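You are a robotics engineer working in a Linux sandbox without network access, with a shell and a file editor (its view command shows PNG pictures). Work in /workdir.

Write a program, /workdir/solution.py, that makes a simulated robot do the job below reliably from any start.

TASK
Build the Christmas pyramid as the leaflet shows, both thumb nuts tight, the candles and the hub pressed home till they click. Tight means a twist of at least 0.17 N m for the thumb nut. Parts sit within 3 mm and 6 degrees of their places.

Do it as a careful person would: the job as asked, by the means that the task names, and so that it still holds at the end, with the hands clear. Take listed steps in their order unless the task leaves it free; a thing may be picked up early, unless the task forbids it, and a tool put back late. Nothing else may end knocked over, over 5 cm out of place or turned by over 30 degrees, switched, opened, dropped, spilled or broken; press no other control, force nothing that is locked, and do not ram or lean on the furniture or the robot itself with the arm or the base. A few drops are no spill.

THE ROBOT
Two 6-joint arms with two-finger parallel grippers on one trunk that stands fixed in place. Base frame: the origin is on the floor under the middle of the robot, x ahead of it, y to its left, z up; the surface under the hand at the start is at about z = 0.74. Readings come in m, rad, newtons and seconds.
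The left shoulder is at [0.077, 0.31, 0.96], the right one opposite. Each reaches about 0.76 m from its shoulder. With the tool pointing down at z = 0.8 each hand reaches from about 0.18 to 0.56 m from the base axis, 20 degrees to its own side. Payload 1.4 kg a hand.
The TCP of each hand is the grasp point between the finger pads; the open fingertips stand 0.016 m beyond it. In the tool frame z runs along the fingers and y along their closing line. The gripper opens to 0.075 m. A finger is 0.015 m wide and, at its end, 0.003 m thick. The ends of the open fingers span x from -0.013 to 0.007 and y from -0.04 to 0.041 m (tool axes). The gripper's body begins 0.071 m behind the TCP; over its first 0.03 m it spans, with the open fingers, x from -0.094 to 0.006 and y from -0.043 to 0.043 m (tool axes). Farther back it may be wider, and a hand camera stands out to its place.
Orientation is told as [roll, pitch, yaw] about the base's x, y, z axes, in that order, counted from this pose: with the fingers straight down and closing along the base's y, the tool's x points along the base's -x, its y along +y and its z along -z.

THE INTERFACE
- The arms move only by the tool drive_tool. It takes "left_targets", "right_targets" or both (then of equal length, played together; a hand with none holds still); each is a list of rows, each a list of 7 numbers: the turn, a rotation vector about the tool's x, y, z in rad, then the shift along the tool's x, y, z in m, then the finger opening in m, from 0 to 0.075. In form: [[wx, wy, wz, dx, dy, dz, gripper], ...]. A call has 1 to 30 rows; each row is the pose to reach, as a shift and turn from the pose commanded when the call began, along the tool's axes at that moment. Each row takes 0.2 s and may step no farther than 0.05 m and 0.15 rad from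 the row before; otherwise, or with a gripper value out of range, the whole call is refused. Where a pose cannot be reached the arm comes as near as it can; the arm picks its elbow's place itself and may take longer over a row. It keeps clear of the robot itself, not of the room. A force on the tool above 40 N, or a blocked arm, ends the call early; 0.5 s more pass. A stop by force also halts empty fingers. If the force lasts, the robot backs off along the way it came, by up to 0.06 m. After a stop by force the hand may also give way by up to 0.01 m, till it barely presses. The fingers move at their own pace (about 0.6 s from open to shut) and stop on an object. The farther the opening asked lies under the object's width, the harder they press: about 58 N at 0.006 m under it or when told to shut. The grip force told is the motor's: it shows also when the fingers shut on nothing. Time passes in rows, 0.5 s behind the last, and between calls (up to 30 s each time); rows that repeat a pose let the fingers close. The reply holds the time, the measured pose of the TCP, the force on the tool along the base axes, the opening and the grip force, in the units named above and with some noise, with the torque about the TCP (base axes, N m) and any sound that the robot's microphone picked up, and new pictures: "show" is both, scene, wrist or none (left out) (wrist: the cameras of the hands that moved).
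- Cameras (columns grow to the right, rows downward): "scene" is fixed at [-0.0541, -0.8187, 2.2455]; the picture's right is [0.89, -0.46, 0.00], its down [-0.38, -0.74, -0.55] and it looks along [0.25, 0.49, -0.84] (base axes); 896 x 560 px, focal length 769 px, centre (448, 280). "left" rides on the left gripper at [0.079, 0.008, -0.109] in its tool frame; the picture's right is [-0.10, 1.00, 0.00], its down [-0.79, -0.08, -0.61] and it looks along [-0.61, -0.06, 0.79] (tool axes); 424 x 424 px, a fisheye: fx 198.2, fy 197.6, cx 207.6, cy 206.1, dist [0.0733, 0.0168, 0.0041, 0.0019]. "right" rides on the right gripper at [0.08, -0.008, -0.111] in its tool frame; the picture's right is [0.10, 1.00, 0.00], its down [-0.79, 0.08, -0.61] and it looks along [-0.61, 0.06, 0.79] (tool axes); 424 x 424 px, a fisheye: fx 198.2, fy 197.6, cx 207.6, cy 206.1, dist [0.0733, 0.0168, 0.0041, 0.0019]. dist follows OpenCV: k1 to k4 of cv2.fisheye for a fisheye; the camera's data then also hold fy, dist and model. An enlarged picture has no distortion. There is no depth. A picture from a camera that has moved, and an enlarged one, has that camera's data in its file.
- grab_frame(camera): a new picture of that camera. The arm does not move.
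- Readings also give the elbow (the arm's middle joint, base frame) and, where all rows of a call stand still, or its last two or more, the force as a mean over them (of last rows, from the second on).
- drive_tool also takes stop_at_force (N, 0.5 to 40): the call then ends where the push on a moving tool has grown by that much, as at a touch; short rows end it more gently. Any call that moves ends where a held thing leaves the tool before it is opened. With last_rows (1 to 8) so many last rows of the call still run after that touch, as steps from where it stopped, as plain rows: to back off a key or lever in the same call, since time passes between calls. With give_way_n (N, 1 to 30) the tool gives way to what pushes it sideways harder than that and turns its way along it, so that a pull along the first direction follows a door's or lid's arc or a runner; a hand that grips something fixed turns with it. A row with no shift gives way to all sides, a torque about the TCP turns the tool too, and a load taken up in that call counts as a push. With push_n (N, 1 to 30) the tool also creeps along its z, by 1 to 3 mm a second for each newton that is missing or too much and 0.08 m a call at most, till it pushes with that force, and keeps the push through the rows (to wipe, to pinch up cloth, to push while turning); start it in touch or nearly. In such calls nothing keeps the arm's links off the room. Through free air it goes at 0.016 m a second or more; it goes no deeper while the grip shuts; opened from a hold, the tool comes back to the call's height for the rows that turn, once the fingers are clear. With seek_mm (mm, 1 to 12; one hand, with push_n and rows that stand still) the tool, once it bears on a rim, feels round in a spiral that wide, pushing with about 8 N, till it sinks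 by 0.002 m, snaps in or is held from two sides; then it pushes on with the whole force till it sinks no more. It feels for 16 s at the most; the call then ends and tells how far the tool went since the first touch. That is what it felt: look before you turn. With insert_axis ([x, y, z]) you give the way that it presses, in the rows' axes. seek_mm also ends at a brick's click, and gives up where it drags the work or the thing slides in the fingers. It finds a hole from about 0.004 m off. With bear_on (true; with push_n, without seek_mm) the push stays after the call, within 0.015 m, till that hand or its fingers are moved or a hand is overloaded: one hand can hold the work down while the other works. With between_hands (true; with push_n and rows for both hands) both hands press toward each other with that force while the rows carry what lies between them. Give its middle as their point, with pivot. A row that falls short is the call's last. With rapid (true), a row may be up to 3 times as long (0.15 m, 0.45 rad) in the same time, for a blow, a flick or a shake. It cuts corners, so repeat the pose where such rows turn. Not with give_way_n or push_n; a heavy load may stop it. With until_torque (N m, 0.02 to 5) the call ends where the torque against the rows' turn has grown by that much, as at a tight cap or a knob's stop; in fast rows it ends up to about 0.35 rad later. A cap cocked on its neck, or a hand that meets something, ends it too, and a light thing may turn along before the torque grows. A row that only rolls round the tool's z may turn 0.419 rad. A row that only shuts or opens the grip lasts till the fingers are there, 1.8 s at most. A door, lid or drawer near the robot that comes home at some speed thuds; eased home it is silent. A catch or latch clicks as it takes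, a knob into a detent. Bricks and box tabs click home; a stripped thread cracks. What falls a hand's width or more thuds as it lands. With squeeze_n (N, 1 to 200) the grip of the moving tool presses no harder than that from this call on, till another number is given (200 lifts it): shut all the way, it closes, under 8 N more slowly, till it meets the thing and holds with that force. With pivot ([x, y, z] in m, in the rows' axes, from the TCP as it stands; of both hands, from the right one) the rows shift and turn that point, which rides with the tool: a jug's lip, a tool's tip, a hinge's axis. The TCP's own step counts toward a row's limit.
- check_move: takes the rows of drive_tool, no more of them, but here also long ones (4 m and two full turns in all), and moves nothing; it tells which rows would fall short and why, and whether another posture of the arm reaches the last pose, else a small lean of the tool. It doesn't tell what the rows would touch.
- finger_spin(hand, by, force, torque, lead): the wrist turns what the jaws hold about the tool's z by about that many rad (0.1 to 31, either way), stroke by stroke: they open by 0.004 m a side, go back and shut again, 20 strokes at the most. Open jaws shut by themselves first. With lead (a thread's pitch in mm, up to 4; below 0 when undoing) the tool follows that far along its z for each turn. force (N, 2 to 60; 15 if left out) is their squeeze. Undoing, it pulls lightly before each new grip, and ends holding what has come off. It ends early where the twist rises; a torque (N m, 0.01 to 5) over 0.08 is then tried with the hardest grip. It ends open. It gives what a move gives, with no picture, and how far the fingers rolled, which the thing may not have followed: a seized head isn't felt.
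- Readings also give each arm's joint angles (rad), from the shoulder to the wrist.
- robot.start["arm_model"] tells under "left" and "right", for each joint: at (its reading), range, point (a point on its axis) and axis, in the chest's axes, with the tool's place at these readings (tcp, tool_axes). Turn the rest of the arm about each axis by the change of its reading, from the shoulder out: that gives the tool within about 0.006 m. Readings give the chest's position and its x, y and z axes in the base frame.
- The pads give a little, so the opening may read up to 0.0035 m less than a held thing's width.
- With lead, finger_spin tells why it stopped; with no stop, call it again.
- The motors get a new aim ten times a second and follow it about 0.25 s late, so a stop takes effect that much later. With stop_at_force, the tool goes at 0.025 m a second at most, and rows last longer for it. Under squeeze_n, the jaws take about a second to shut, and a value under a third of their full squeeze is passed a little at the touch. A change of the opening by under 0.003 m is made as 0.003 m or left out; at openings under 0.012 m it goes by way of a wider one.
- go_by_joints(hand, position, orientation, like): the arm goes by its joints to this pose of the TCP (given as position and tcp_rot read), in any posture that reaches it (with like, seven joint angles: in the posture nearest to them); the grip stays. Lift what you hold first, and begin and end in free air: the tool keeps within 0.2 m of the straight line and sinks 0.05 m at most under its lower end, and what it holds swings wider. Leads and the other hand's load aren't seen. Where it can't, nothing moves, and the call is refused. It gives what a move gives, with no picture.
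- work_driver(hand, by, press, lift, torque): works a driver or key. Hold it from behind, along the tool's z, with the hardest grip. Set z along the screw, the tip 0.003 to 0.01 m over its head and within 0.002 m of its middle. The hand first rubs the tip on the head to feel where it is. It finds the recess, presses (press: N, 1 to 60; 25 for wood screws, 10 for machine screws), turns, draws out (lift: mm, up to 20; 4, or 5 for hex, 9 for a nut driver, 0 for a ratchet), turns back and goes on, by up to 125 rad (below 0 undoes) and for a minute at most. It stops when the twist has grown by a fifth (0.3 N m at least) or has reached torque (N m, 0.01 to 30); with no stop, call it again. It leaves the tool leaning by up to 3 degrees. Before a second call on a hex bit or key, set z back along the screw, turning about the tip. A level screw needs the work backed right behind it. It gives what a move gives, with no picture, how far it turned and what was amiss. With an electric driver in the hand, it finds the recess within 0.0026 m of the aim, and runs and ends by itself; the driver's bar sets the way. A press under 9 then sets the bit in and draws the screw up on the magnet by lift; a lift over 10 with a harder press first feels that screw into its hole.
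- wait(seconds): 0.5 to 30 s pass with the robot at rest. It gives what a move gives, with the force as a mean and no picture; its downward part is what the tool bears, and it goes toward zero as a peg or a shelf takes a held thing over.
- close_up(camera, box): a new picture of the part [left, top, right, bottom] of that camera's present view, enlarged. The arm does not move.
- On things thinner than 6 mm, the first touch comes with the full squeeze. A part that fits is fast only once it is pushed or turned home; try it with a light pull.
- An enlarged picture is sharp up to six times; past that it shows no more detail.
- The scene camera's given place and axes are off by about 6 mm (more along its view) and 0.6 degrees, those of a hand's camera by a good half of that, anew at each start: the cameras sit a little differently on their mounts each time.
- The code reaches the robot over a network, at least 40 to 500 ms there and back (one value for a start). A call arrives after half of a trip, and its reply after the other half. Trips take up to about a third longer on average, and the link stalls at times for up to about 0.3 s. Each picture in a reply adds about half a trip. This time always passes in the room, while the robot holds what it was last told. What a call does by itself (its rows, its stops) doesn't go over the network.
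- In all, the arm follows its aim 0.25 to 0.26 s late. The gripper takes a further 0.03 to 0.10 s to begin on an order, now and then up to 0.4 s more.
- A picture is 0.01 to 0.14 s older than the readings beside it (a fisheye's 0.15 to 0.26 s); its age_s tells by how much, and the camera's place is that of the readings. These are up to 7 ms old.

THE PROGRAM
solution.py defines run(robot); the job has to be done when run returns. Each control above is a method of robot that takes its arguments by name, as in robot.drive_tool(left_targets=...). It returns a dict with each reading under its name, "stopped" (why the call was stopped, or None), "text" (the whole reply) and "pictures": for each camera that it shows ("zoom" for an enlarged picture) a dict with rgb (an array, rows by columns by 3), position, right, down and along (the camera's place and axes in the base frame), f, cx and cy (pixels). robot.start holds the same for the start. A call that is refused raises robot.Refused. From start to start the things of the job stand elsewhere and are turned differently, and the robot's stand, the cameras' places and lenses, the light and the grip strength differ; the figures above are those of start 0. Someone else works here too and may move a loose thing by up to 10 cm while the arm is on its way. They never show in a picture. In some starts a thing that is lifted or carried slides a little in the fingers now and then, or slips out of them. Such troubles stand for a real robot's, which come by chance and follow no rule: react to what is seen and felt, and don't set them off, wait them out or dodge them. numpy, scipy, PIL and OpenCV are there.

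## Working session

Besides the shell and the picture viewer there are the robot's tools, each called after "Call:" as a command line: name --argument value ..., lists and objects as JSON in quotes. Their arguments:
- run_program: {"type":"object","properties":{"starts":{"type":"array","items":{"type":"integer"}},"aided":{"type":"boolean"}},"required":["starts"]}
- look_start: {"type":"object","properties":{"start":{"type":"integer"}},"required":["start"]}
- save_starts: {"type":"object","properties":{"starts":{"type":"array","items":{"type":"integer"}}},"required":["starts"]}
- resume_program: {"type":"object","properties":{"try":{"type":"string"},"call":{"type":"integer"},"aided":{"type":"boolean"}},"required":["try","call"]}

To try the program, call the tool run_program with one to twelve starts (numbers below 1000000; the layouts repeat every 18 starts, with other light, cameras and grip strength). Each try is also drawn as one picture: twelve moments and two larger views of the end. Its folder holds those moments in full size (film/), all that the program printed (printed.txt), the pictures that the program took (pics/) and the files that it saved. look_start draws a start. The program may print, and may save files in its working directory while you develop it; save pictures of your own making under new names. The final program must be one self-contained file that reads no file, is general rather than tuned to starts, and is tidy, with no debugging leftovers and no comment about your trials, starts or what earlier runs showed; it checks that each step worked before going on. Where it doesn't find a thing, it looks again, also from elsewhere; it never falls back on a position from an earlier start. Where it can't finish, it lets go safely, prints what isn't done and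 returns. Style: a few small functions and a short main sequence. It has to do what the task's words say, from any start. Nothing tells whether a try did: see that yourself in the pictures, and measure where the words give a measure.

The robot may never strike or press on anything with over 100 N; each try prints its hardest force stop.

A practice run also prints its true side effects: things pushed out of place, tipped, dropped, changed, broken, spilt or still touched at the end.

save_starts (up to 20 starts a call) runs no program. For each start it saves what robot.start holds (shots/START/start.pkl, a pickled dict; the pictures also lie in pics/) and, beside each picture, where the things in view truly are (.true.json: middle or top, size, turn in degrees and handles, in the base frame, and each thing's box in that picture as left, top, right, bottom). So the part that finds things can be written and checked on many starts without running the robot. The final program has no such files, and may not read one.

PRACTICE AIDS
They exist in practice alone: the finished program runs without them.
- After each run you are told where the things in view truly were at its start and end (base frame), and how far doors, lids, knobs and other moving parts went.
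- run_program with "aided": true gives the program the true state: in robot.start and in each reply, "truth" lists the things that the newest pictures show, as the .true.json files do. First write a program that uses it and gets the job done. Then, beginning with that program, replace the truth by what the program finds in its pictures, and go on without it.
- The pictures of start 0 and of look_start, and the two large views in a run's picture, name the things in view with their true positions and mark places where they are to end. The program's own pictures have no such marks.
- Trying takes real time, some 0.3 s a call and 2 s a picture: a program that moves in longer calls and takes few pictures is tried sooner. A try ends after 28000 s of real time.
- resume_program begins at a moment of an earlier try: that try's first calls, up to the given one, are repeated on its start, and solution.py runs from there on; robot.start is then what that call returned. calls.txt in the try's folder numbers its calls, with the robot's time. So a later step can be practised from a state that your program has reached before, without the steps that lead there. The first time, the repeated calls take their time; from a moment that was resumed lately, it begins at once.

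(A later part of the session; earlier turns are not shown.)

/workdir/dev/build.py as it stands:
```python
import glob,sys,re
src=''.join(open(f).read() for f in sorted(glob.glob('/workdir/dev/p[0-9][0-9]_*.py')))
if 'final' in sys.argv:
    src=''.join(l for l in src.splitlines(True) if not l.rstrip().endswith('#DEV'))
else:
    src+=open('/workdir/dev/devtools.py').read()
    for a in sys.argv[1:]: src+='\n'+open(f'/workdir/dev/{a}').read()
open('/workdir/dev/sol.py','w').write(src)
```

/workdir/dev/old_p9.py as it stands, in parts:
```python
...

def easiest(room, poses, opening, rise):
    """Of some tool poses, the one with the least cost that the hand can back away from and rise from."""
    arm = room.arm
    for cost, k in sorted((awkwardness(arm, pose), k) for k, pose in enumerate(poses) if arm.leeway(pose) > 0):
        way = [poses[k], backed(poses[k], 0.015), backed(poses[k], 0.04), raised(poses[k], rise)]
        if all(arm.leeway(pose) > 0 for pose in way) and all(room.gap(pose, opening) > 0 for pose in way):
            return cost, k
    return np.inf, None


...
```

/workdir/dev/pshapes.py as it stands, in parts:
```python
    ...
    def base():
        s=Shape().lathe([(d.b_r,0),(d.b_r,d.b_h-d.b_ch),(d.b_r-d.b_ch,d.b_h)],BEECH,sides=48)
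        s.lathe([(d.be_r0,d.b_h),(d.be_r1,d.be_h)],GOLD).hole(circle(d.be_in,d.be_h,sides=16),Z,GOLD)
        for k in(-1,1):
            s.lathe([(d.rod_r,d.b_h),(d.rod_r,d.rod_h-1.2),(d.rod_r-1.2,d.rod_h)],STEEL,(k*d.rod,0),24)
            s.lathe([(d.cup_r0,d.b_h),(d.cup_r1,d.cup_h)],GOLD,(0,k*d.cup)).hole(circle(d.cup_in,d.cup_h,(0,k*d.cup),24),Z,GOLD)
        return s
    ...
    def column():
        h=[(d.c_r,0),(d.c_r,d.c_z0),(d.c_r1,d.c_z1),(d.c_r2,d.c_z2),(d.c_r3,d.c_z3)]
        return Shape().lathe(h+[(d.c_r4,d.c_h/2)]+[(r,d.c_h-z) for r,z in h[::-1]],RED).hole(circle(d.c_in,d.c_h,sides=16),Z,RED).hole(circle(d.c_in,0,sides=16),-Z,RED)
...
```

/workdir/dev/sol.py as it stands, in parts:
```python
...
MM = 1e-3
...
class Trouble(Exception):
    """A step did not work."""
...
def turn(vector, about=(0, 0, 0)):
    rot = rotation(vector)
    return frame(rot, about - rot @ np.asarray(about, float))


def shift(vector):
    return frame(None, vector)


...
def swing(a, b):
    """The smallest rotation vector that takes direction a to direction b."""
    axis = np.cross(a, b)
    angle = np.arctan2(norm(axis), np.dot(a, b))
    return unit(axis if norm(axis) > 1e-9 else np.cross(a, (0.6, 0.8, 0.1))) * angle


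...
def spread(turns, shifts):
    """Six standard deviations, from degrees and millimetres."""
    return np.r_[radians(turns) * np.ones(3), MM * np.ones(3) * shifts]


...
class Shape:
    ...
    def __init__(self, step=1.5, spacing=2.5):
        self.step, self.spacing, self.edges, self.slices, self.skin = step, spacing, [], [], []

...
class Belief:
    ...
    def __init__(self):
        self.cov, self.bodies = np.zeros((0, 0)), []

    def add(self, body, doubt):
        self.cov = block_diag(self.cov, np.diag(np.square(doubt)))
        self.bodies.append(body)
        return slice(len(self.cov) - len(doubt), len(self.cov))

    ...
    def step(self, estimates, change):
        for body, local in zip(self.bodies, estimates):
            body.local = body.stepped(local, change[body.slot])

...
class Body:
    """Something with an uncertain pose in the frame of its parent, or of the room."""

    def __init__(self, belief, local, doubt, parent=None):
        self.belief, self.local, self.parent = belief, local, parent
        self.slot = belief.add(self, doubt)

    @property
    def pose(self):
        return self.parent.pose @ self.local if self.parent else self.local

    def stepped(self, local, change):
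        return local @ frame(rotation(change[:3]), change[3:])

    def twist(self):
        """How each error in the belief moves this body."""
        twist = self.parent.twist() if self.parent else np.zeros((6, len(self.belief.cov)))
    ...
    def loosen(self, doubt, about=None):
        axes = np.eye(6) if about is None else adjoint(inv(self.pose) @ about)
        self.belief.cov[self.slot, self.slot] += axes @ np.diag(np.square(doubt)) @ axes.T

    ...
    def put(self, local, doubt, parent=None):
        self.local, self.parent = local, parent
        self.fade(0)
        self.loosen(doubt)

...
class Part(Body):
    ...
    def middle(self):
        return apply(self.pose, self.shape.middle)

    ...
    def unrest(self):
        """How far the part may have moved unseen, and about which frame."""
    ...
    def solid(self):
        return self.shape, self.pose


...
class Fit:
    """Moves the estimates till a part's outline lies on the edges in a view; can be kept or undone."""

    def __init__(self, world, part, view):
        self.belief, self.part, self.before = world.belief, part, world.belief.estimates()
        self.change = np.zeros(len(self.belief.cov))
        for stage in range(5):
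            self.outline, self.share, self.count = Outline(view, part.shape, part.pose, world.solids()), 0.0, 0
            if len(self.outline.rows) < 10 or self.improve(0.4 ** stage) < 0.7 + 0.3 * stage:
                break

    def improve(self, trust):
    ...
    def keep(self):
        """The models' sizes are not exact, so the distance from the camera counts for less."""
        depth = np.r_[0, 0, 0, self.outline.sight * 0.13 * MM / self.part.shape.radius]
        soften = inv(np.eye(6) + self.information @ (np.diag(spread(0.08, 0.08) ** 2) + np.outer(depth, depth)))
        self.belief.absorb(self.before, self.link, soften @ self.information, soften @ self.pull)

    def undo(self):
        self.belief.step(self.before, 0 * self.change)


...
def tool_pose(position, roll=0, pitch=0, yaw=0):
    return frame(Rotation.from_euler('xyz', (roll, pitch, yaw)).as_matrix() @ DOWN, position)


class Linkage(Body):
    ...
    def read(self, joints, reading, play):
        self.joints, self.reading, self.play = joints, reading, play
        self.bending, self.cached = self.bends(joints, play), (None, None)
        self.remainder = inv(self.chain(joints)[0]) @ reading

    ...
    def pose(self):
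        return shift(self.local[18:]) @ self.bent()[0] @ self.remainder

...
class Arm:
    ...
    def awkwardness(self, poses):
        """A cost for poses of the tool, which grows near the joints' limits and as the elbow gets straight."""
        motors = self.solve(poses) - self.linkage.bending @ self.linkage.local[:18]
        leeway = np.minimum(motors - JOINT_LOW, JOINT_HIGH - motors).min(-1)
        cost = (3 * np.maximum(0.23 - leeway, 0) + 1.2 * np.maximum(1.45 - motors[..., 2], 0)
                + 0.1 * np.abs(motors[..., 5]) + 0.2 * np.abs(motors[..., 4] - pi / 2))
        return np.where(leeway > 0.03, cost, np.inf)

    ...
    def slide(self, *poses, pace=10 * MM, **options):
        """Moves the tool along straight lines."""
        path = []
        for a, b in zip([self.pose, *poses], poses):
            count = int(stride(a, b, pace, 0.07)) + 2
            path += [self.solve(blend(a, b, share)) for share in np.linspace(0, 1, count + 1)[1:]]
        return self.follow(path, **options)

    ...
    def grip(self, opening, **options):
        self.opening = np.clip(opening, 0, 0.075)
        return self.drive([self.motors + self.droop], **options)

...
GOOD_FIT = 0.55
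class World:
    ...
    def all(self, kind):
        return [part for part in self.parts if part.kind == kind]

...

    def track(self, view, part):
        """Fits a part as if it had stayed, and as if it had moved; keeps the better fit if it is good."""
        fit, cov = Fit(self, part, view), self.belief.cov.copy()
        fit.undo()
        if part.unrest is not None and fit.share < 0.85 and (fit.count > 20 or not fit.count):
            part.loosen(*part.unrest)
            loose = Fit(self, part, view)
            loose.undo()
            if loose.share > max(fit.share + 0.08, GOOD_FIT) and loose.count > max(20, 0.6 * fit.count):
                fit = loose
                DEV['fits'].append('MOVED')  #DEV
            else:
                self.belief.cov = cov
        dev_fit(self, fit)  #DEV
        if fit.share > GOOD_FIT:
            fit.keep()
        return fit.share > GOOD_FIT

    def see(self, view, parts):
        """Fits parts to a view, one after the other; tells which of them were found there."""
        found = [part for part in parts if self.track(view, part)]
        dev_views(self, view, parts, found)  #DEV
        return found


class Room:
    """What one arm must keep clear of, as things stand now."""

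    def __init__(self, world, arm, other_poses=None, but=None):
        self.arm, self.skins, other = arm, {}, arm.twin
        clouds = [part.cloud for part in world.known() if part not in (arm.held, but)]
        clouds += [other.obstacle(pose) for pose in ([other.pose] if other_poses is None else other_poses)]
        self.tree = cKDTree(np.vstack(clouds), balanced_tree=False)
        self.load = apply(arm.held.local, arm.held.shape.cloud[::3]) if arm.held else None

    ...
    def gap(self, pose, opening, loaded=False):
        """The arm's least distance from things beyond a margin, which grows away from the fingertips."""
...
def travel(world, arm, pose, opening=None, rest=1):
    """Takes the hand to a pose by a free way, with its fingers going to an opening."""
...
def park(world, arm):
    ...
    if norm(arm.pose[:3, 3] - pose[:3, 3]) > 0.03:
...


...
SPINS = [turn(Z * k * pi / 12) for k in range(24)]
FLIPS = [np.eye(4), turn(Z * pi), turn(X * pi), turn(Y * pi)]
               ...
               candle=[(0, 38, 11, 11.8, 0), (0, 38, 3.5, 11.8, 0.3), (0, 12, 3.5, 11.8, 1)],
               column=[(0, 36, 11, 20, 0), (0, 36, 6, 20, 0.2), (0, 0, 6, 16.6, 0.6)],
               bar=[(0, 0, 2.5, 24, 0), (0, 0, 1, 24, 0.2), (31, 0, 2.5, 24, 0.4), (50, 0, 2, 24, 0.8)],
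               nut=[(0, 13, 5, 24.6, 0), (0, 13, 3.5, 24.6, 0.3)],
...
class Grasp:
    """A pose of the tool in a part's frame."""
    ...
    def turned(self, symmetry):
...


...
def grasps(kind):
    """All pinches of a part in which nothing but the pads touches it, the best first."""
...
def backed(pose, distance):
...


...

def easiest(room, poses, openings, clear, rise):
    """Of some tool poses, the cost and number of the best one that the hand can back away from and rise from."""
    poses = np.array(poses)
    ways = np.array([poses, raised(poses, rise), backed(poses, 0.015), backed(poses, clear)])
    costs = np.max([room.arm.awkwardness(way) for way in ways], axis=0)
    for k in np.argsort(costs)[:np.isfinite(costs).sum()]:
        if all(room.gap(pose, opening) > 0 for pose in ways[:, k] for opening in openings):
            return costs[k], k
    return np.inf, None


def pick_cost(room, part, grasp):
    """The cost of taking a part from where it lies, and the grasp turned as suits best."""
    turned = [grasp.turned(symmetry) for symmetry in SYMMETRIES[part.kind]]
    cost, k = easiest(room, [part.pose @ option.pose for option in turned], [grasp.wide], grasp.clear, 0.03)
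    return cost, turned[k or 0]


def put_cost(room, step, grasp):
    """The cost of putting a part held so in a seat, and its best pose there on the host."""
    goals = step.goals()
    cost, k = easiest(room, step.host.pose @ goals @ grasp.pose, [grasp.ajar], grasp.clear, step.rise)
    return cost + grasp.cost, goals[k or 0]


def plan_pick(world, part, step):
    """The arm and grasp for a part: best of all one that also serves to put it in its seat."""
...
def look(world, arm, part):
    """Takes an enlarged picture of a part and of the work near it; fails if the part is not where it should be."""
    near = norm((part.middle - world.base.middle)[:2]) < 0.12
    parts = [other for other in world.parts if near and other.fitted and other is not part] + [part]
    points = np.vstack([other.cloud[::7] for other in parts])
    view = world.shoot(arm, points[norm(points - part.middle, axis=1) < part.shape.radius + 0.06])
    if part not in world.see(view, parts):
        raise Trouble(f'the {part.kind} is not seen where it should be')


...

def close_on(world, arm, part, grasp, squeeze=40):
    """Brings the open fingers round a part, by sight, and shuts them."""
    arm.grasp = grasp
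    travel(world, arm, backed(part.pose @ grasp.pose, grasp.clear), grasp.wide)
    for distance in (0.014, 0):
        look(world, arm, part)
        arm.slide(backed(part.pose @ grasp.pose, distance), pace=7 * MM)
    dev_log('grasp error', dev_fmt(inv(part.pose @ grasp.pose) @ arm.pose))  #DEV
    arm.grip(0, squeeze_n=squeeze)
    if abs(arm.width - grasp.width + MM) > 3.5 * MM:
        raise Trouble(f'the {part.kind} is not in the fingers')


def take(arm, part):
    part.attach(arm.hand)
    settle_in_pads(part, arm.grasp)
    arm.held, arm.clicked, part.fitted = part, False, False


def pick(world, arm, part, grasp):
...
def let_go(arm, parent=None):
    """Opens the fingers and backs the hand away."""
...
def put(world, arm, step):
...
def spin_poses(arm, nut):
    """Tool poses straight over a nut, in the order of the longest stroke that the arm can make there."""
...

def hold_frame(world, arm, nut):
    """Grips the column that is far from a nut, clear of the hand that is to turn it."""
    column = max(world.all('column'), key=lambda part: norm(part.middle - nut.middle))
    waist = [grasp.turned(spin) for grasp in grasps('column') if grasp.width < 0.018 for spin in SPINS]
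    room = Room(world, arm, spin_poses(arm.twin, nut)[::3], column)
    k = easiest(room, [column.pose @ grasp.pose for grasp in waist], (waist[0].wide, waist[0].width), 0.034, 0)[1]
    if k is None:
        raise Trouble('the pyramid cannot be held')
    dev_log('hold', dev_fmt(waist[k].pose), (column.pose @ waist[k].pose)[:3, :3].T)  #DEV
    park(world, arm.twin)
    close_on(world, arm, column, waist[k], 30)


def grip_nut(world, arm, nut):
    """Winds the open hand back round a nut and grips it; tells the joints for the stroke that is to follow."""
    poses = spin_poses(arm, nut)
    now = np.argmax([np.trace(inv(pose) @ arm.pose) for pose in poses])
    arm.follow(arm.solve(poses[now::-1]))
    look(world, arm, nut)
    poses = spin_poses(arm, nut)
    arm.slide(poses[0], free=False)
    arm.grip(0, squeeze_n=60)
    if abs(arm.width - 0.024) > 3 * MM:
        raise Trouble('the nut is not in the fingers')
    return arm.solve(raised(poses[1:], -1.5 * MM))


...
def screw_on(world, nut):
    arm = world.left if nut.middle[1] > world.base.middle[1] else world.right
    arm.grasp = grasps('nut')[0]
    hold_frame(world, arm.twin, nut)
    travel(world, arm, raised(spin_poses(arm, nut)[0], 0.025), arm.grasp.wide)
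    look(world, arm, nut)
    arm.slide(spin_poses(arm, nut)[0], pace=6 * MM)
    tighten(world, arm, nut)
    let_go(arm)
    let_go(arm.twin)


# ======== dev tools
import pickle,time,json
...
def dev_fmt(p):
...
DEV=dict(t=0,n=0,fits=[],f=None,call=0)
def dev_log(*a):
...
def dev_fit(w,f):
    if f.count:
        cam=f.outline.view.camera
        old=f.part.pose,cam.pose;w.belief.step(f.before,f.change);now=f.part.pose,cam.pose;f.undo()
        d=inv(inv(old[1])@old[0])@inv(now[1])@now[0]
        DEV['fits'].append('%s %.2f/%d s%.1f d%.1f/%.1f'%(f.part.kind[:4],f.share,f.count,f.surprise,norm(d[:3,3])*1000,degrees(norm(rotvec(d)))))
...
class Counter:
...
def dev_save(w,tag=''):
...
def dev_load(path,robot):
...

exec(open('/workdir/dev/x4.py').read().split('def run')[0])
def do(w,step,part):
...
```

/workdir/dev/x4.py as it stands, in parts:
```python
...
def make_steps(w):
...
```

View /tmp/m.png

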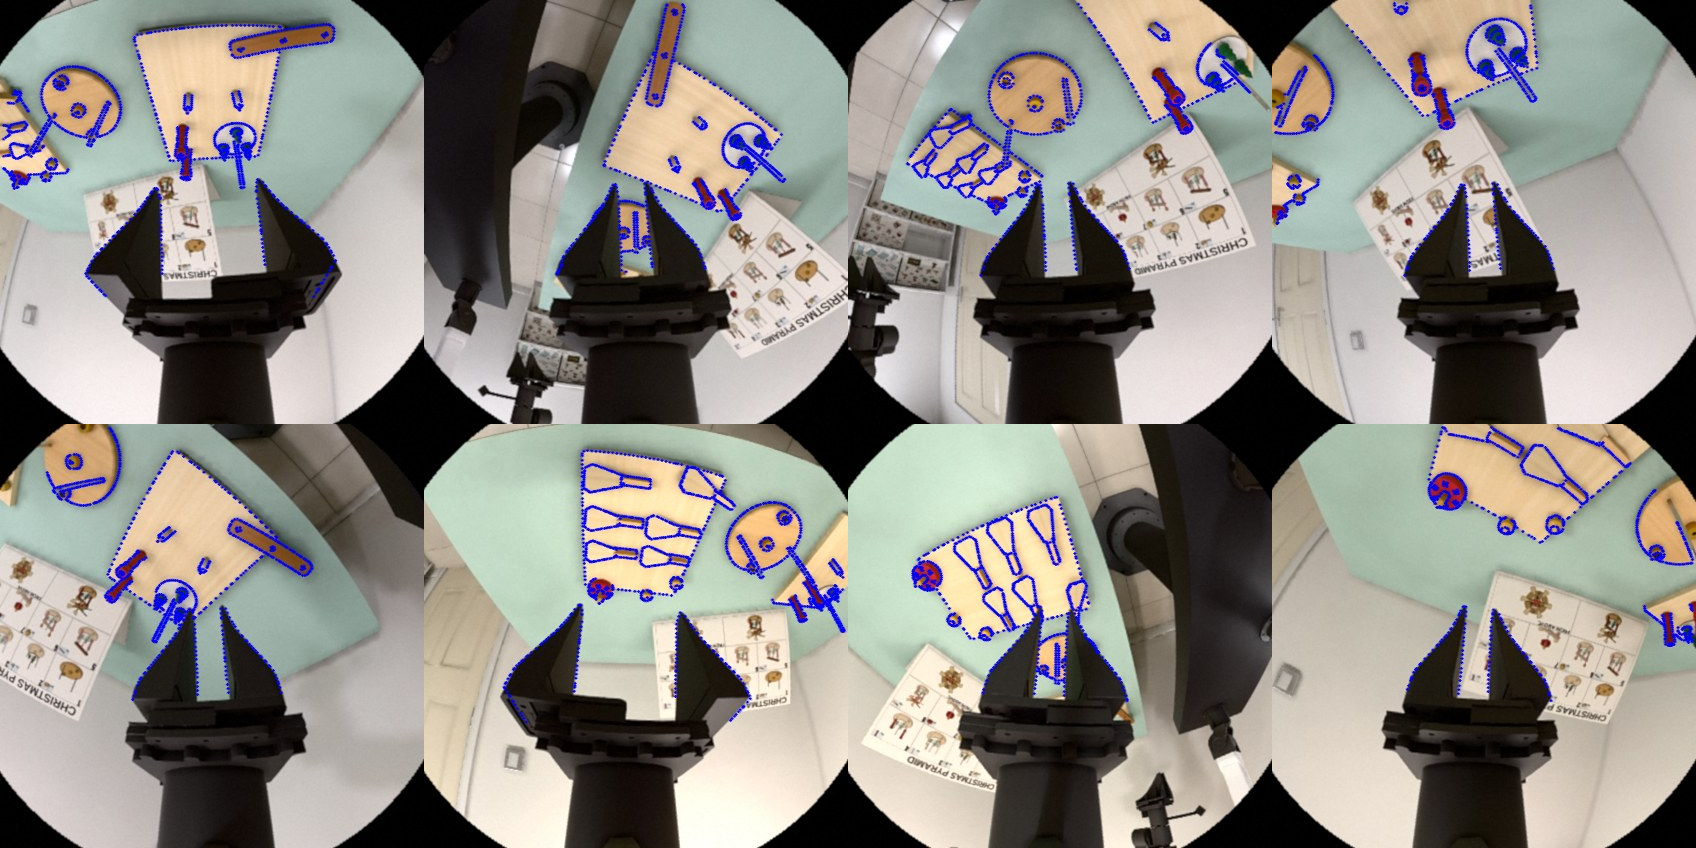

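```bash
cd /workdir/dev; python3 - <<'E'
s=open('p04_filter.py').read()
a=s.index("    @property\n    def unrest(");b=s.index("    @property\n    def solid(")
s=s[:a]+'''    def unsettle(self, scale=1):
        """Allows for the ways in which the part may have moved unseen."""
        if self.kind in ('base', 'board', 'leaflet') and not self.parent:
            self.loosen(scale * spread((0.1, 0.1, 5), (5, 5, 0.1)))
        elif self.fitted:
            self.loosen(spread((1, 1, 12 * scale if self.kind == 'turntable' else 1), (0.3, 0.3, 1)))
            self.parent.unsettle(scale)
        elif self.parent:
            self.loosen(scale * spread((2, 7, 2), (3, 0.7, 4)), self.parent.pose)
        else:
            self.loosen(scale * spread(5, (4, 4, 2)), shift(self.middle))

'''+s[b:]
open('p04_filter.py','w').write(s)
s=open('p07_world.py').read()
a=s.index("    def track(");b=s.index("    def see(")
s=s[:a]+'''    def track(self, view, part):
        """Fits a part as if it had stayed and, where that is poor, as if it had moved; keeps a good fit."""
        fit, cov = Fit(self, part, view), self.belief.cov.copy()
        for scale, good in ((1, 0.8), (3, GOOD_FIT)):
            if part.kind != 'finger' and fit.share < good and fit.expected > 20:
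                kept, self.belief.cov = self.belief.cov, cov.copy()
                part.unsettle(scale)
                loose = Fit(self, part, view)
                if loose.share > max(fit.share + 0.08, GOOD_FIT + 0.03 * scale) and loose.count > 0.6 * fit.expected:
                    fit = loose
                    DEV['fits'].append(f'MOVED{scale}')  #DEV
                else:
                    self.belief.cov = kept
        dev_fit(self, fit)  #DEV
        if fit.share > GOOD_FIT:
            fit.keep()
        return fit.share > GOOD_FIT

'''+s[b:]
open('p07_world.py','w').write(s)
s=open('p05_vision.py').read()
s=s.replace('''"""Moves the estimates till a part's outline lies on the edges in a view; can be kept or undone."""''','''"""The change of the estimates that lays a part's outline on the edges in a view."""''')
s=s.replace("""        self.change = np.zeros(len(self.belief.cov))
""","""        self.change, self.expected = np.zeros(len(self.belief.cov)), 0
""")
s=s.replace("""            if len(self.outline.rows) < 10 or self.improve(0.4 ** stage) < 0.7 + 0.3 * stage:
                break
""","""            self.expected = self.expected or len(self.outline.rows)
            if len(self.outline.rows) < 10 or self.improve(0.4 ** stage) < 0.7 + 0.3 * stage:
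                break
        self.belief.step(self.before, 0 * self.change)
""")
s=s[:s.index("\n    def undo(self):")]
open('p05_vision.py','w').write(s)
s=open('devtools.py').read()
s=s.replace("f.undo()","w.belief.step(f.before,0*f.change)")
open('devtools.py','w').write(s)
s=open('p10_work.py').read()
s=s.replace("""    if part not in world.see(view, parts):
        raise Trouble(f'the {part.kind} is not seen where it should be')
""","""    found = world.see(view, parts)
    if part not in found and not (part.fitted and found):
        raise Trouble(f'the {part.kind} is not seen where it should be')
    return part in found
""")
s=s.replace("""    let_go(arm)
    let_go(arm.twin)
""","""    let_go(arm)
    let_go(arm.twin)
    world.base.unsettle()
    look(world, arm, nut)
""")
s=s.replace("""    poses = spin_poses(arm, nut)
    now = ""","""    poses = spin_poses(arm, nut)
    world.base.unsettle(0.5)
    now = """)
open('p10_work.py','w').write(s)
E
cat > x7.py <<'E'
exec(open('/workdir/dev/x4.py').read().split('def run')[0])
def do(w,step,part):
    arm,grasp=plan_pick(w,part,step);pick(w,arm,part,grasp);put(w,arm,step)
def run(robot):
    w=dev_load('/workdir/runs/026_start3/w0304.pkl',Counter(robot));arm=w.right;nut=max(w.all('nut'),key=lambda p:p.middle[1])
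    S={s.kind:s for s in make_steps(w)}
    for p in w.parts:
        if p.fitted and p is not w.base:
            seat=min(S[p.kind].seats,key=lambda s:norm(s[:3,3]-p.local[:3,3]));z=p.local[2,3]
            yaw=0 if p.kind=='bar' and p.local[0,0]>0 else np.arctan2(p.local[1,0],p.local[0,0])
            if p.kind=='bar': yaw=round(yaw/pi)*pi
            p.put(shift([*seat[:2,3],z])@turn(Z*yaw),spread((.3,.3,3),.3),p.parent)
    w.base.unsettle(1.5)
    screw_on(w,nut);dev_save(w,'nut2')
    do(w,S['hub'],w.all('hub')[0]);dev_save(w,'hub')
    for v in w.all('vane'): do(w,S['vane'],v);dev_save(w,'vane')
E
python3 build.py x7.py && cp sol.py ../solution.py
```

```text
(no output)
```

Call:
resume_program --try "026_start3" --call 304

```text
start 3: the program crashed; ended at 605 s after 0 calls; force stops 0; side effects: none; picture: runs/027_start3/film.png
truly, at the start (base frame, m): pyramid base middle [0.418, 0.012, 0.802], turned -91.0 degrees; turntable middle [0.535, 0.305, 0.813], turned -90.0 degrees; column middle [0.497, 0.2, 0.789], turned -90.0 degrees; column middle [0.563, 0.2, 0.789], turned -90.0 degrees; cross bar middle [0.331, 0.363, 0.761], turned -76.0 degrees; vane middle [0.338, -0.137, 0.762], turned -112.0 degrees; vane middle [0.334, -0.273, 0.762], turned -96.0 degrees; vane middle [0.412, -0.178, 0.762], turned -96.0 degrees; vane middle [0.402, -0.28, 0.762], turned -96.0 degrees; vane middle [0.48, -0.185, 0.762], turned -96.0 degrees; vane middle [0.47, -0.287, 0.762], turned -96.0 degrees; thumb nut middle [0.541, -0.148, 0.768], turned -141.0 degrees; battery candle middle [0.425, 0.3, 0.776], turned -90.0 degrees; thumb nut middle [0.586, -0.209, 0.768], turned -104.0 degrees; battery candle middle [0.425, 0.22, 0.776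], turned -90.0 degrees; vane hub middle [0.573, -0.314, 0.781], turned -110.0 degrees
truly, at the end (base frame, m): pyramid base middle [0.416, 0.01, 0.802], turned -113.0 degrees; turntable middle [0.416, 0.01, 0.825], turned -142.0 degrees; column middle [0.392, -0.047, 0.799], turned -121.0 degrees; column middle [0.44, 0.067, 0.799], turned -116.0 degrees; cross bar middle [0.416, 0.009, 0.847], turned -113.0 degrees; vane middle [0.338, -0.137, 0.762], turned -112.0 degrees; vane middle [0.334, -0.273, 0.762], turned -96.0 degrees; vane middle [0.412, -0.178, 0.762], turned -96.0 degrees; vane middle [0.402, -0.28, 0.762], turned -96.0 degrees; vane middle [0.48, -0.185, 0.762], turned -96.0 degrees; vane middle [0.47, -0.287, 0.762], turned -96.0 degrees; thumb nut middle [0.392, -0.047, 0.864], turned -173.0 degrees; battery candle middle [0.473, -0.014, 0.791], turned -39.0 degrees; thumb nut middle [0.44, 0.067, 0.87], turned -77.0 degrees; battery candle middle [0.359, 0.034, 0.791], turned 120.0 degrees; vane hub middle [0.573, -0.314, 0.781], turned -110.0 degrees
Traceback (most recent call last):
  File "solution.py", line 1387, in run
    screw_on(w,nut);dev_save(w,'nut2')
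    ~~~~~~~~^^^^^^^
  File "solution.py", line 1280, in screw_on
    hold_frame(world, arm.twin, nut)
    ~~~~~~~~~~^^^^^^^^^^^^^^^^^^^^^^
  File "solution.py", line 1239, in hold_frame
    raise Trouble('the pyramid cannot be held')
<run_path>.Trouble: the pyramid cannot be held
```

```bash
cd /workdir/runs/027_start3; grep -v "miss\|drive\|see v\|TW 5\|travel" dev.log | cut -c1-160 | head -90; grep "TW 5" dev.log | awk '{printf "%s ",$4}'; tail -4 dev.log | cut -c1-250
```

```text
grep: dev.log: No such file or directory
grep: dev.log: No such file or directory
tail: cannot open 'dev.log' for reading: No such file or directory
```

```bash
cd /workdir/dev; export PYTHONPATH=$PYTHONPATH:/workdir/dev; cat > /tmp/a.py <<'E'
from sol import *
w=dev_load('/workdir/runs/026_start3/w0304.pkl',None);nut=max(w.all('nut'),key=lambda p:p.middle[1])
arm=w.right;column = max(w.all('column'), key=lambda part: norm(part.middle - nut.middle))
print(dev_fmt(column.pose))
sp=spin_poses(arm.twin, nut);print(len(sp),[round(degrees(np.arctan2(-p[1,0],-p[0,0]))) for p in sp[[0,-1]]])
room = Room(w, arm, sp[::3],column);bare=Room(w,arm,[],column)
for g in grasps('column'):
  if g.width<.018:
    rows=[]
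    for s in SPINS:
        P=column.pose@s@g.pose;c=max(arm.awkwardness(np.array([P,backed(P,.034)])))
        if c<9 and P[2,2]<0: rows.append('%d:%.1f/%.0f/%.0f'%(degrees(np.arctan2(P[1,2],P[0,2])),c,1000*min(bare.gap(P,o) for o in(g.wide,g.width)),1000*min(room.gap(Q,g.wide) for Q in(P,backed(P,.034)))))
    if rows: print('lean %.0f camup %d'%(degrees(np.arccos(-P[2,2])),P[2,0]>0),*rows)
E
python3 /tmp/a.py
```

```text
(400.9 -53.1 798.0 mm | 0.1 0.9 -125.8 deg)
33 [91, -148]
lean 30 camup 1 99:0.3/2/-9 114:0.2/2/-7 128:0.4/2/-2 143:1.2/2/2 -65:0.7/-9/-45 -50:0.3/-8/-34 -35:0.3/-6/-13 -19:0.6/-6/-22
lean 45 camup 1 99:0.3/-7/-7 114:0.3/-8/-8 128:0.8/-4/-4 -50:0.5/-8/-11 -35:0.3/-8/-11 -20:0.6/2/-6
lean 60 camup 1 99:0.4/-11/-11 114:0.4/-10/-10 -50:1.2/-10/-10 -35:0.3/-8/-8 -20:0.7/-0/-2
lean 75 camup 0 -20:0.4/-17/-17 -5:0.3/-18/-18 9:0.5/-18/-18 69:0.2/-20/-20 84:0.3/-20/-20 99:0.5/-20/-20
lean 75 camup 1 99:0.4/-29/-29 -35:0.5/-27/-27
```

```bash
cd /workdir/dev; export PYTHONPATH=$PYTHONPATH:/workdir/dev; python3 - <<'E'
s=open('p10_work.py').read()
a=s.index("def hold_frame(");b=s.index("def grip_nut(")
s=s[:a]+'''def steady_frame(world, arm, nut):
    """Forks the fingers round the end of the cross bar that is far from a nut, so that the pyramid cannot swing."""
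    bar = world.all('bar')[0]
    forks = [grasp.turned(flip) for grasp in grasps('bar') for flip in FLIPS]
    forks = [fork for fork in forks if norm((bar.pose @ fork.pose)[:2, 3] - nut.middle[:2]) > 0.118]
    room = Room(world, arm, spin_poses(arm.twin, nut)[::3])
    k = easiest(room, [bar.pose @ fork.pose for fork in forks], forks[0].wide, forks[0].clear, 0)[1]
    if k is None:
        raise Trouble('the pyramid cannot be steadied')
    dev_log('hold', dev_fmt(forks[k].pose), (bar.pose @ forks[k].pose)[:3, 2])  #DEV
    park(world, arm.twin)
    reach_round(world, arm, bar, forks[k])
    arm.grip(0.028)


'''+s[b:]
s=s.replace("hold_frame(","steady_frame(")
a=s.index("def close_on(");b=s.index("def take(")
s=s[:a]+'''def reach_round(world, arm, part, grasp):
    """Brings the open fingers round a part, by sight."""
    arm.grasp = grasp
    travel(world, arm, backed(part.pose @ grasp.pose, grasp.clear), grasp.wide)
    for distance in (0.014, 0):
        look(world, arm, part)
        arm.slide(backed(part.pose @ grasp.pose, distance), pace=7 * MM)
    dev_log('grasp error', dev_fmt(inv(part.pose @ grasp.pose) @ arm.pose))  #DEV


def close_on(world, arm, part, grasp):
    reach_round(world, arm, part, grasp)
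    arm.grip(0, squeeze_n=40)
    if abs(arm.width - grasp.width + MM) > 3.5 * MM:
        raise Trouble(f'the {part.kind} is not in the fingers')


'''+s[b:]
open('p10_work.py','w').write(s)
s=open('p09_plan.py').read()
s=s.replace("[grasp.wide], grasp.clear, 0.03)","grasp.wide, grasp.clear, 0.03)")
s=s.replace("def easiest(room, poses, openings,","def easiest(room, poses, opening,").replace(" for opening in openings)",")").replace("[grasp.ajar]","grasp.ajar")
s=s.replace("(50, 0, 2, 24, 0.8)]","(50, 0, 2, 24, 0.8),\n                    (62, 0, 12, 24, 2)]").replace("(0, 0, 6, 16.6, 0.6)","(0, 0, 6, 18, 0.6)")
open('p09_plan.py','w').write(s)
s=open('p07_world.py').read()
s=s.replace("def __init__(self, world, arm, other_poses=None, but=None):","def __init__(self, world, arm, other_poses=None):").replace("if part not in (arm.held, but)]","if part is not arm.held]")
open('p07_world.py','w').write(s)
E
python3 build.py x7.py && cp sol.py ../solution.py; cat > /tmp/a.py <<'E'
from sol import *
w=dev_load('/workdir/runs/026_start3/w0304.pkl',None);bar=w.all('bar')[0]
for nut in w.all('nut'):
  arm=w.right if nut.middle[1]>0 else w.left
  forks = [grasp.turned(flip) for grasp in grasps('bar') for flip in FLIPS]
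  forks = [fork for fork in forks if norm((bar.pose @ fork.pose)[:2, 3] - nut.middle[:2]) > 0.118]
  room = Room(w, arm, spin_poses(arm.twin, nut)[::3]);bare=Room(w,arm,[]);seen=set()
  for g in forks:
    P=bar.pose@g.pose;c=max(arm.awkwardness(np.array([P,backed(P,.06)])))
    r='%s lean %.0f camup %d dir %d:%.1f/%.0f/%.0f'%(arm.name,degrees(np.arccos(-P[2,2])),P[2,0]>0,degrees(np.arctan2(P[1,2],P[0,2])),c,1000*bare.gap(P,g.wide),1000*min(room.gap(Q,g.wide) for Q in(P,backed(P,.06))))
    if c<9 and r not in seen: print(r);seen.add(r)
E
python3 /tmp/a.py
```

```text
left lean 16 camup 0 dir -117:1.2/1/-42
left lean 16 camup 1 dir -117:1.0/1/-10
left lean 31 camup 0 dir -114:1.1/1/-22
left lean 31 camup 1 dir -114:1.0/1/-8
left lean 46 camup 0 dir -114:1.4/1/-9
left lean 46 camup 1 dir -114:1.3/2/-7
left lean 1 camup 1 dir -179:1.0/1/-13
left lean 1 camup 0 dir -179:1.3/1/-45
left lean 16 camup 0 dir -117:1.0/1/-38
left lean 16 camup 1 dir -117:0.8/1/-9
left lean 31 camup 0 dir -114:1.0/1/-10
left lean 31 camup 1 dir -114:0.9/2/-9
left lean 46 camup 1 dir -114:1.3/3/-5
right lean 29 camup 0 dir 69:0.1/-4/-37
right lean 44 camup 0 dir 68:0.2/-4/-9
right lean 59 camup 0 dir 68:0.2/-4/-4
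right lean 74 camup 0 dir 67:0.2/-5/-5
right lean 1 camup 1 dir -179:0.7/-4/-47
right lean 14 camup 0 dir 72:0.1/-4/-43
right lean 29 camup 0 dir 69:0.1/-3/-29
right lean 44 camup 0 dir 68:0.2/-3/-9
right lean 59 camup 0 dir 68:0.2/-3/-3
right lean 74 camup 0 dir 67:0.2/-8/-8
```

```bash
cd /workdir/dev; export PYTHONPATH=$PYTHONPATH:/workdir/dev; python3 - <<'E'
s=open('p10_work.py').read()
a=s.index("    bar = world.all('bar')[0]\n    forks");b=s.index("def grip_nut(")
s=s[:a]+'''    bar = world.all('bar')[0]
    end = turn(Z * pi * (nut.local[0, 3] > 0))
    forks = [inv(bar.local) @ end @ tool_pose((0.062, 0, 0.107), 0, *angles) @ shift(-0.005 * Z)
             for lean in radians(range(45, 80, 5)) for angles in ((lean, 0), (-lean, pi))]
    k = easiest(Room(world, arm, spin_poses(arm.twin, nut)[::3]), bar.pose @ forks, 0.048, 0.04, 0)[1]
    if k is None:
        raise Trouble('the pyramid cannot be steadied')
    dev_log('hold', (bar.pose @ forks[k])[:3, :3].T)  #DEV
    park(world, arm.twin)
    reach_round(world, arm, bar, Grasp('nut', forks[k], 0.034, 0, 0))
    arm.grip(0.028)


'''+s[b:]
open('p10_work.py','w').write(s)
s=open('p09_plan.py').read()
s=s.replace("(50, 0, 2, 24, 0.8),\n                    (62, 0, 12, 24, 2)]","(50, 0, 2, 24, 0.8)]")
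open('p09_plan.py','w').write(s)
E
python3 build.py x7.py && cp sol.py ../solution.py; cat > /tmp/a.py <<'E'
from sol import *
w=dev_load('/workdir/runs/026_start3/w0304.pkl',None);bar=w.all('bar')[0]
bar.local=shift([0,0,.1066])
for yaw in (0,23):
 w.base.local=w.base.local@turn(Z*radians(yaw))
 for nut in w.all('nut'):
  nut.local[:2,3]=np.sign(nut.local[0,3])*.062,0
  arm=w.right if nut.middle[1]>0 else w.left
  end = turn(Z * pi * (nut.local[0, 3] > 0))
  forks = [inv(bar.local) @ end @ tool_pose((0.062, 0, 0.107), 0, *angles) @ shift(-0.005 * Z)
             for lean in radians(range(45, 80, 5)) for angles in ((lean, 0), (-lean, pi))]
  room = Room(w, arm, spin_poses(arm.twin, nut)[::3]);bare=Room(w,arm,[]);seen=set()
  for g in forks:
    P=bar.pose@g;c=max(arm.awkwardness(np.array([P,backed(P,.04)])))
    r='%s lean %.0f camup %d dir %d:%.1f/%.0f/%.0f'%(arm.name,degrees(np.arccos(-P[2,2])),P[2,0]>0,degrees(np.arctan2(P[1,2],P[0,2])),c,1000*bare.gap(P,.048),1000*min(room.gap(Q,.048) for Q in(P,backed(P,.04))))
    if c<9 and r not in seen: print(r);seen.add(r)
E
python3 /tmp/a.py
```

```text
left lean 45 camup 1 dir -108:0.5/8/-5
left lean 45 camup 0 dir -108:0.5/6/-10
left lean 50 camup 1 dir -108:0.5/8/6
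left lean 50 camup 0 dir -108:0.6/6/-4
left lean 55 camup 1 dir -108:0.6/9/9
left lean 55 camup 0 dir -108:0.6/6/3
left lean 60 camup 1 dir -107:0.6/9/9
left lean 60 camup 0 dir -107:0.7/6/6
left lean 65 camup 1 dir -107:0.9/9/9
left lean 65 camup 0 dir -107:1.1/6/6
left lean 70 camup 1 dir -107:1.4/9/9
right lean 45 camup 0 dir 72:0.2/7/-9
right lean 50 camup 0 dir 72:0.2/8/-4
right lean 55 camup 0 dir 72:0.2/8/6
right lean 60 camup 0 dir 72:0.2/8/8
right lean 65 camup 0 dir 72:0.2/8/8
right lean 70 camup 0 dir 72:0.2/6/6
right lean 75 camup 0 dir 72:0.2/3/3
left lean 45 camup 1 dir -84:0.8/9/9
left lean 45 camup 0 dir -84:0.3/7/-9
left lean 50 camup 1 dir -84:0.8/9/9
left lean 50 camup 0 dir -84:0.3/7/-5
left lean 55 camup 1 dir -84:0.9/9/9
left lean 55 camup 0 dir -84:0.3/7/3
left lean 60 camup 0 dir -84:0.3/7/7
left lean 65 camup 0 dir -84:0.3/7/7
left lean 70 camup 0 dir -84:0.3/8/8
left lean 75 camup 0 dir -84:0.3/8/8
right lean 45 camup 1 dir 95:0.3/8/8
right lean 45 camup 0 dir 95:0.3/7/-9
right lean 50 camup 1 dir 95:0.3/8/8
right lean 50 camup 0 dir 95:0.3/8/-4
right lean 55 camup 1 dir 95:0.4/9/9
right lean 55 camup 0 dir 95:0.3/8/6
right lean 60 camup 1 dir 95:0.4/9/9
right lean 60 camup 0 dir 95:0.3/8/8
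right lean 65 camup 1 dir 95:0.4/1/1
right lean 65 camup 0 dir 95:0.4/8/8
right lean 70 camup 1 dir 95:0.4/-7/-7
right lean 70 camup 0 dir 95:0.4/5/5
right lean 75 camup 1 dir 95:0.6/-10/-10
right lean 75 camup 0 dir 95:0.5/-1/-1
```

Call:
resume_program --try "026_start3" --call 304

```text
start 3: the program crashed; ended at 822 s after 118 calls; force stops 0; side effects: pyramid bridge is still touched; pyramid rotor is still touched; picture: runs/028_start3/film.png
truly, at the start (base frame, m): pyramid base middle [0.418, 0.012, 0.802], turned -91.0 degrees; turntable middle [0.535, 0.305, 0.813], turned -90.0 degrees; column middle [0.497, 0.2, 0.789], turned -90.0 degrees; column middle [0.563, 0.2, 0.789], turned -90.0 degrees; cross bar middle [0.331, 0.363, 0.761], turned -76.0 degrees; vane middle [0.338, -0.137, 0.762], turned -112.0 degrees; vane middle [0.334, -0.273, 0.762], turned -96.0 degrees; vane middle [0.412, -0.178, 0.762], turned -96.0 degrees; vane middle [0.402, -0.28, 0.762], turned -96.0 degrees; vane middle [0.48, -0.185, 0.762], turned -96.0 degrees; vane middle [0.47, -0.287, 0.762], turned -96.0 degrees; thumb nut middle [0.541, -0.148, 0.768], turned -141.0 degrees; battery candle middle [0.425, 0.3, 0.776], turned -90.0 degrees; thumb nut middle [0.586, -0.209, 0.768], turned -104.0 degrees; battery candle middle [0.425, 0.22, 0.776], turned -90.0 degrees; vane hub middle [0.573, -0.314, 0.781], turned -110.0 degrees
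truly, at the end (base frame, m): pyramid base middle [0.454, 0.081, 0.802], turned -153.0 degrees; turntable middle [0.454, 0.081, 0.825], turned -145.0 degrees; column middle [0.399, 0.053, 0.799], turned -161.0 degrees; column middle [0.509, 0.109, 0.799], turned -156.0 degrees; cross bar middle [0.454, 0.081, 0.847], turned -153.0 degrees; vane middle [0.338, -0.137, 0.762], turned -112.0 degrees; vane middle [0.334, -0.273, 0.762], turned -96.0 degrees; vane middle [0.412, -0.178, 0.762], turned -96.0 degrees; vane middle [0.402, -0.28, 0.762], turned -96.0 degrees; vane middle [0.48, -0.185, 0.762], turned -96.0 degrees; vane middle [0.47, -0.287, 0.762], turned -96.0 degrees; thumb nut middle [0.399, 0.053, 0.864], turned 148.0 degrees; battery candle middle [0.483, 0.026, 0.791], turned -78.0 degrees; thumb nut middle [0.509, 0.109, 0.866], turned -131.0 degrees; battery candle middle [0.426, 0.136, 0.791], turned 80.0 degrees; vane hub middle [0.573, -0.314, 0.781], turned -110.0 degrees
Traceback (most recent call last):
  File "solution.py", line 1393, in run
    screw_on(w,nut);dev_save(w,'nut2')
    ~~~~~~~~^^^^^^^
  File "solution.py", line 1290, in screw_on
    tighten(world, arm, nut)
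    ~~~~~~~^^^^^^^^^^^^^^^^^
  File "solution.py", line 1270, in tighten
    path = grip_nut(world, arm, nut)
  File "solution.py", line 1262, in grip_nut
    raise Trouble('the nut is not in the fingers')
<run_path>.Trouble: the nut is not in the fingers
```

```bash
cd /workdir/runs/028_start3; grep -v "miss\|drive\|see v\|TW 5\|travel" dev.log | cut -c1-160 | head -90; grep "TW 5" dev.log | awk '{printf "%s ",$4}'; tail -4 dev.log | cut -c1-250
```

```text
0 hold [[-0.18 -0.54 -0.82]
 [-0.95  0.31  0.01]
 [ 0.25  0.78 -0.57]]
613 grasp error (0.7 0.9 -0.5 mm | -0.2 0.4 0.2 deg)
635 TW 2 -0.04 [-2.65 -9.15  1.37 -5.59  6.56 -6.69]
658 TW 2 0.03 [ -2.21 -15.36  10.65  -6.52   2.02  -6.87]
682 TW 2 -0.04 [ -3.98 -12.65   5.09  -3.74  -7.88 -13.37]
706 TW 2 0.02 [-1.52 -8.12 -4.93  0.66  7.7  -7.63]
729 TW 2 -0.02 [ -2.92 -16.67  10.98  -8.49   4.79  -9.58]
753 TW 2 -0.01 [ -0.55 -14.81   9.05  -8.13  -7.49  -6.44]
782 TW 2 -0.02 [-22.14  -3.4  -51.26  36.96 -42.67  47.11]
804 TW 2 0.01 [ -64.55 -137.68  118.39  -15.08  -86.67   47.39]
0.01 0.00 0.02 -0.03 0.00 0.01 -0.01 -0.01 0.00 0.01 0.01 -0.01 0.03 0.02 0.00 -0.04 0.01 -0.02 0.03 -0.02 0.01 -0.01 -0.03 -0.01 0.01 0.00 0.02 0.03 0.00 0.01 0.01 0.01 0.02 -0.01 0.02 0.01 0.03 -0.07 -0.04 -0.03 0.02 -0.04 -0.01 -0.01 0.04 0.00 0.02 0.00 818   drive l 39  at [444.   43.7 872.2] aim-at [50.24 40.36 12.32] F [4.1, -4.3, 1.7] w 39.0 0.1  left hand out of reach, approached as far as the arm can: row 28 (row 28: joint 4 at its end (1 is at the shoulder); short by 0.004 m and 0.07 rad)
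819   drive l 39  at [441.2  44.4 871.3] aim-at [53.04 39.66 13.22] F [1.5, -1.7, 3.2] w 39.0 0.0  left hand out of reach, approached as far as the arm can: row 3 (row 3: joint 4 at its end (1 is at the shoulder); short by 0.003 m and 0.07 rad)
819      miss [-246. -287.  514. -222.  -54. 2207.] [-1. -1.  1. -1. -1.  1.] [-51.29 -39.59  -6.69]
822   drive l 17 {'squeeze_n': 60} at [454.9  74.  865. ] aim-at [-13.14 -29.69   8.26] F [4.0, -8.0, 4.2] w 0.0 45.5  left hand out of reach, approached as far as the arm can: row 13 (row 13: joint 6 at its end (1 is at the shoulder); short by 0.003
```

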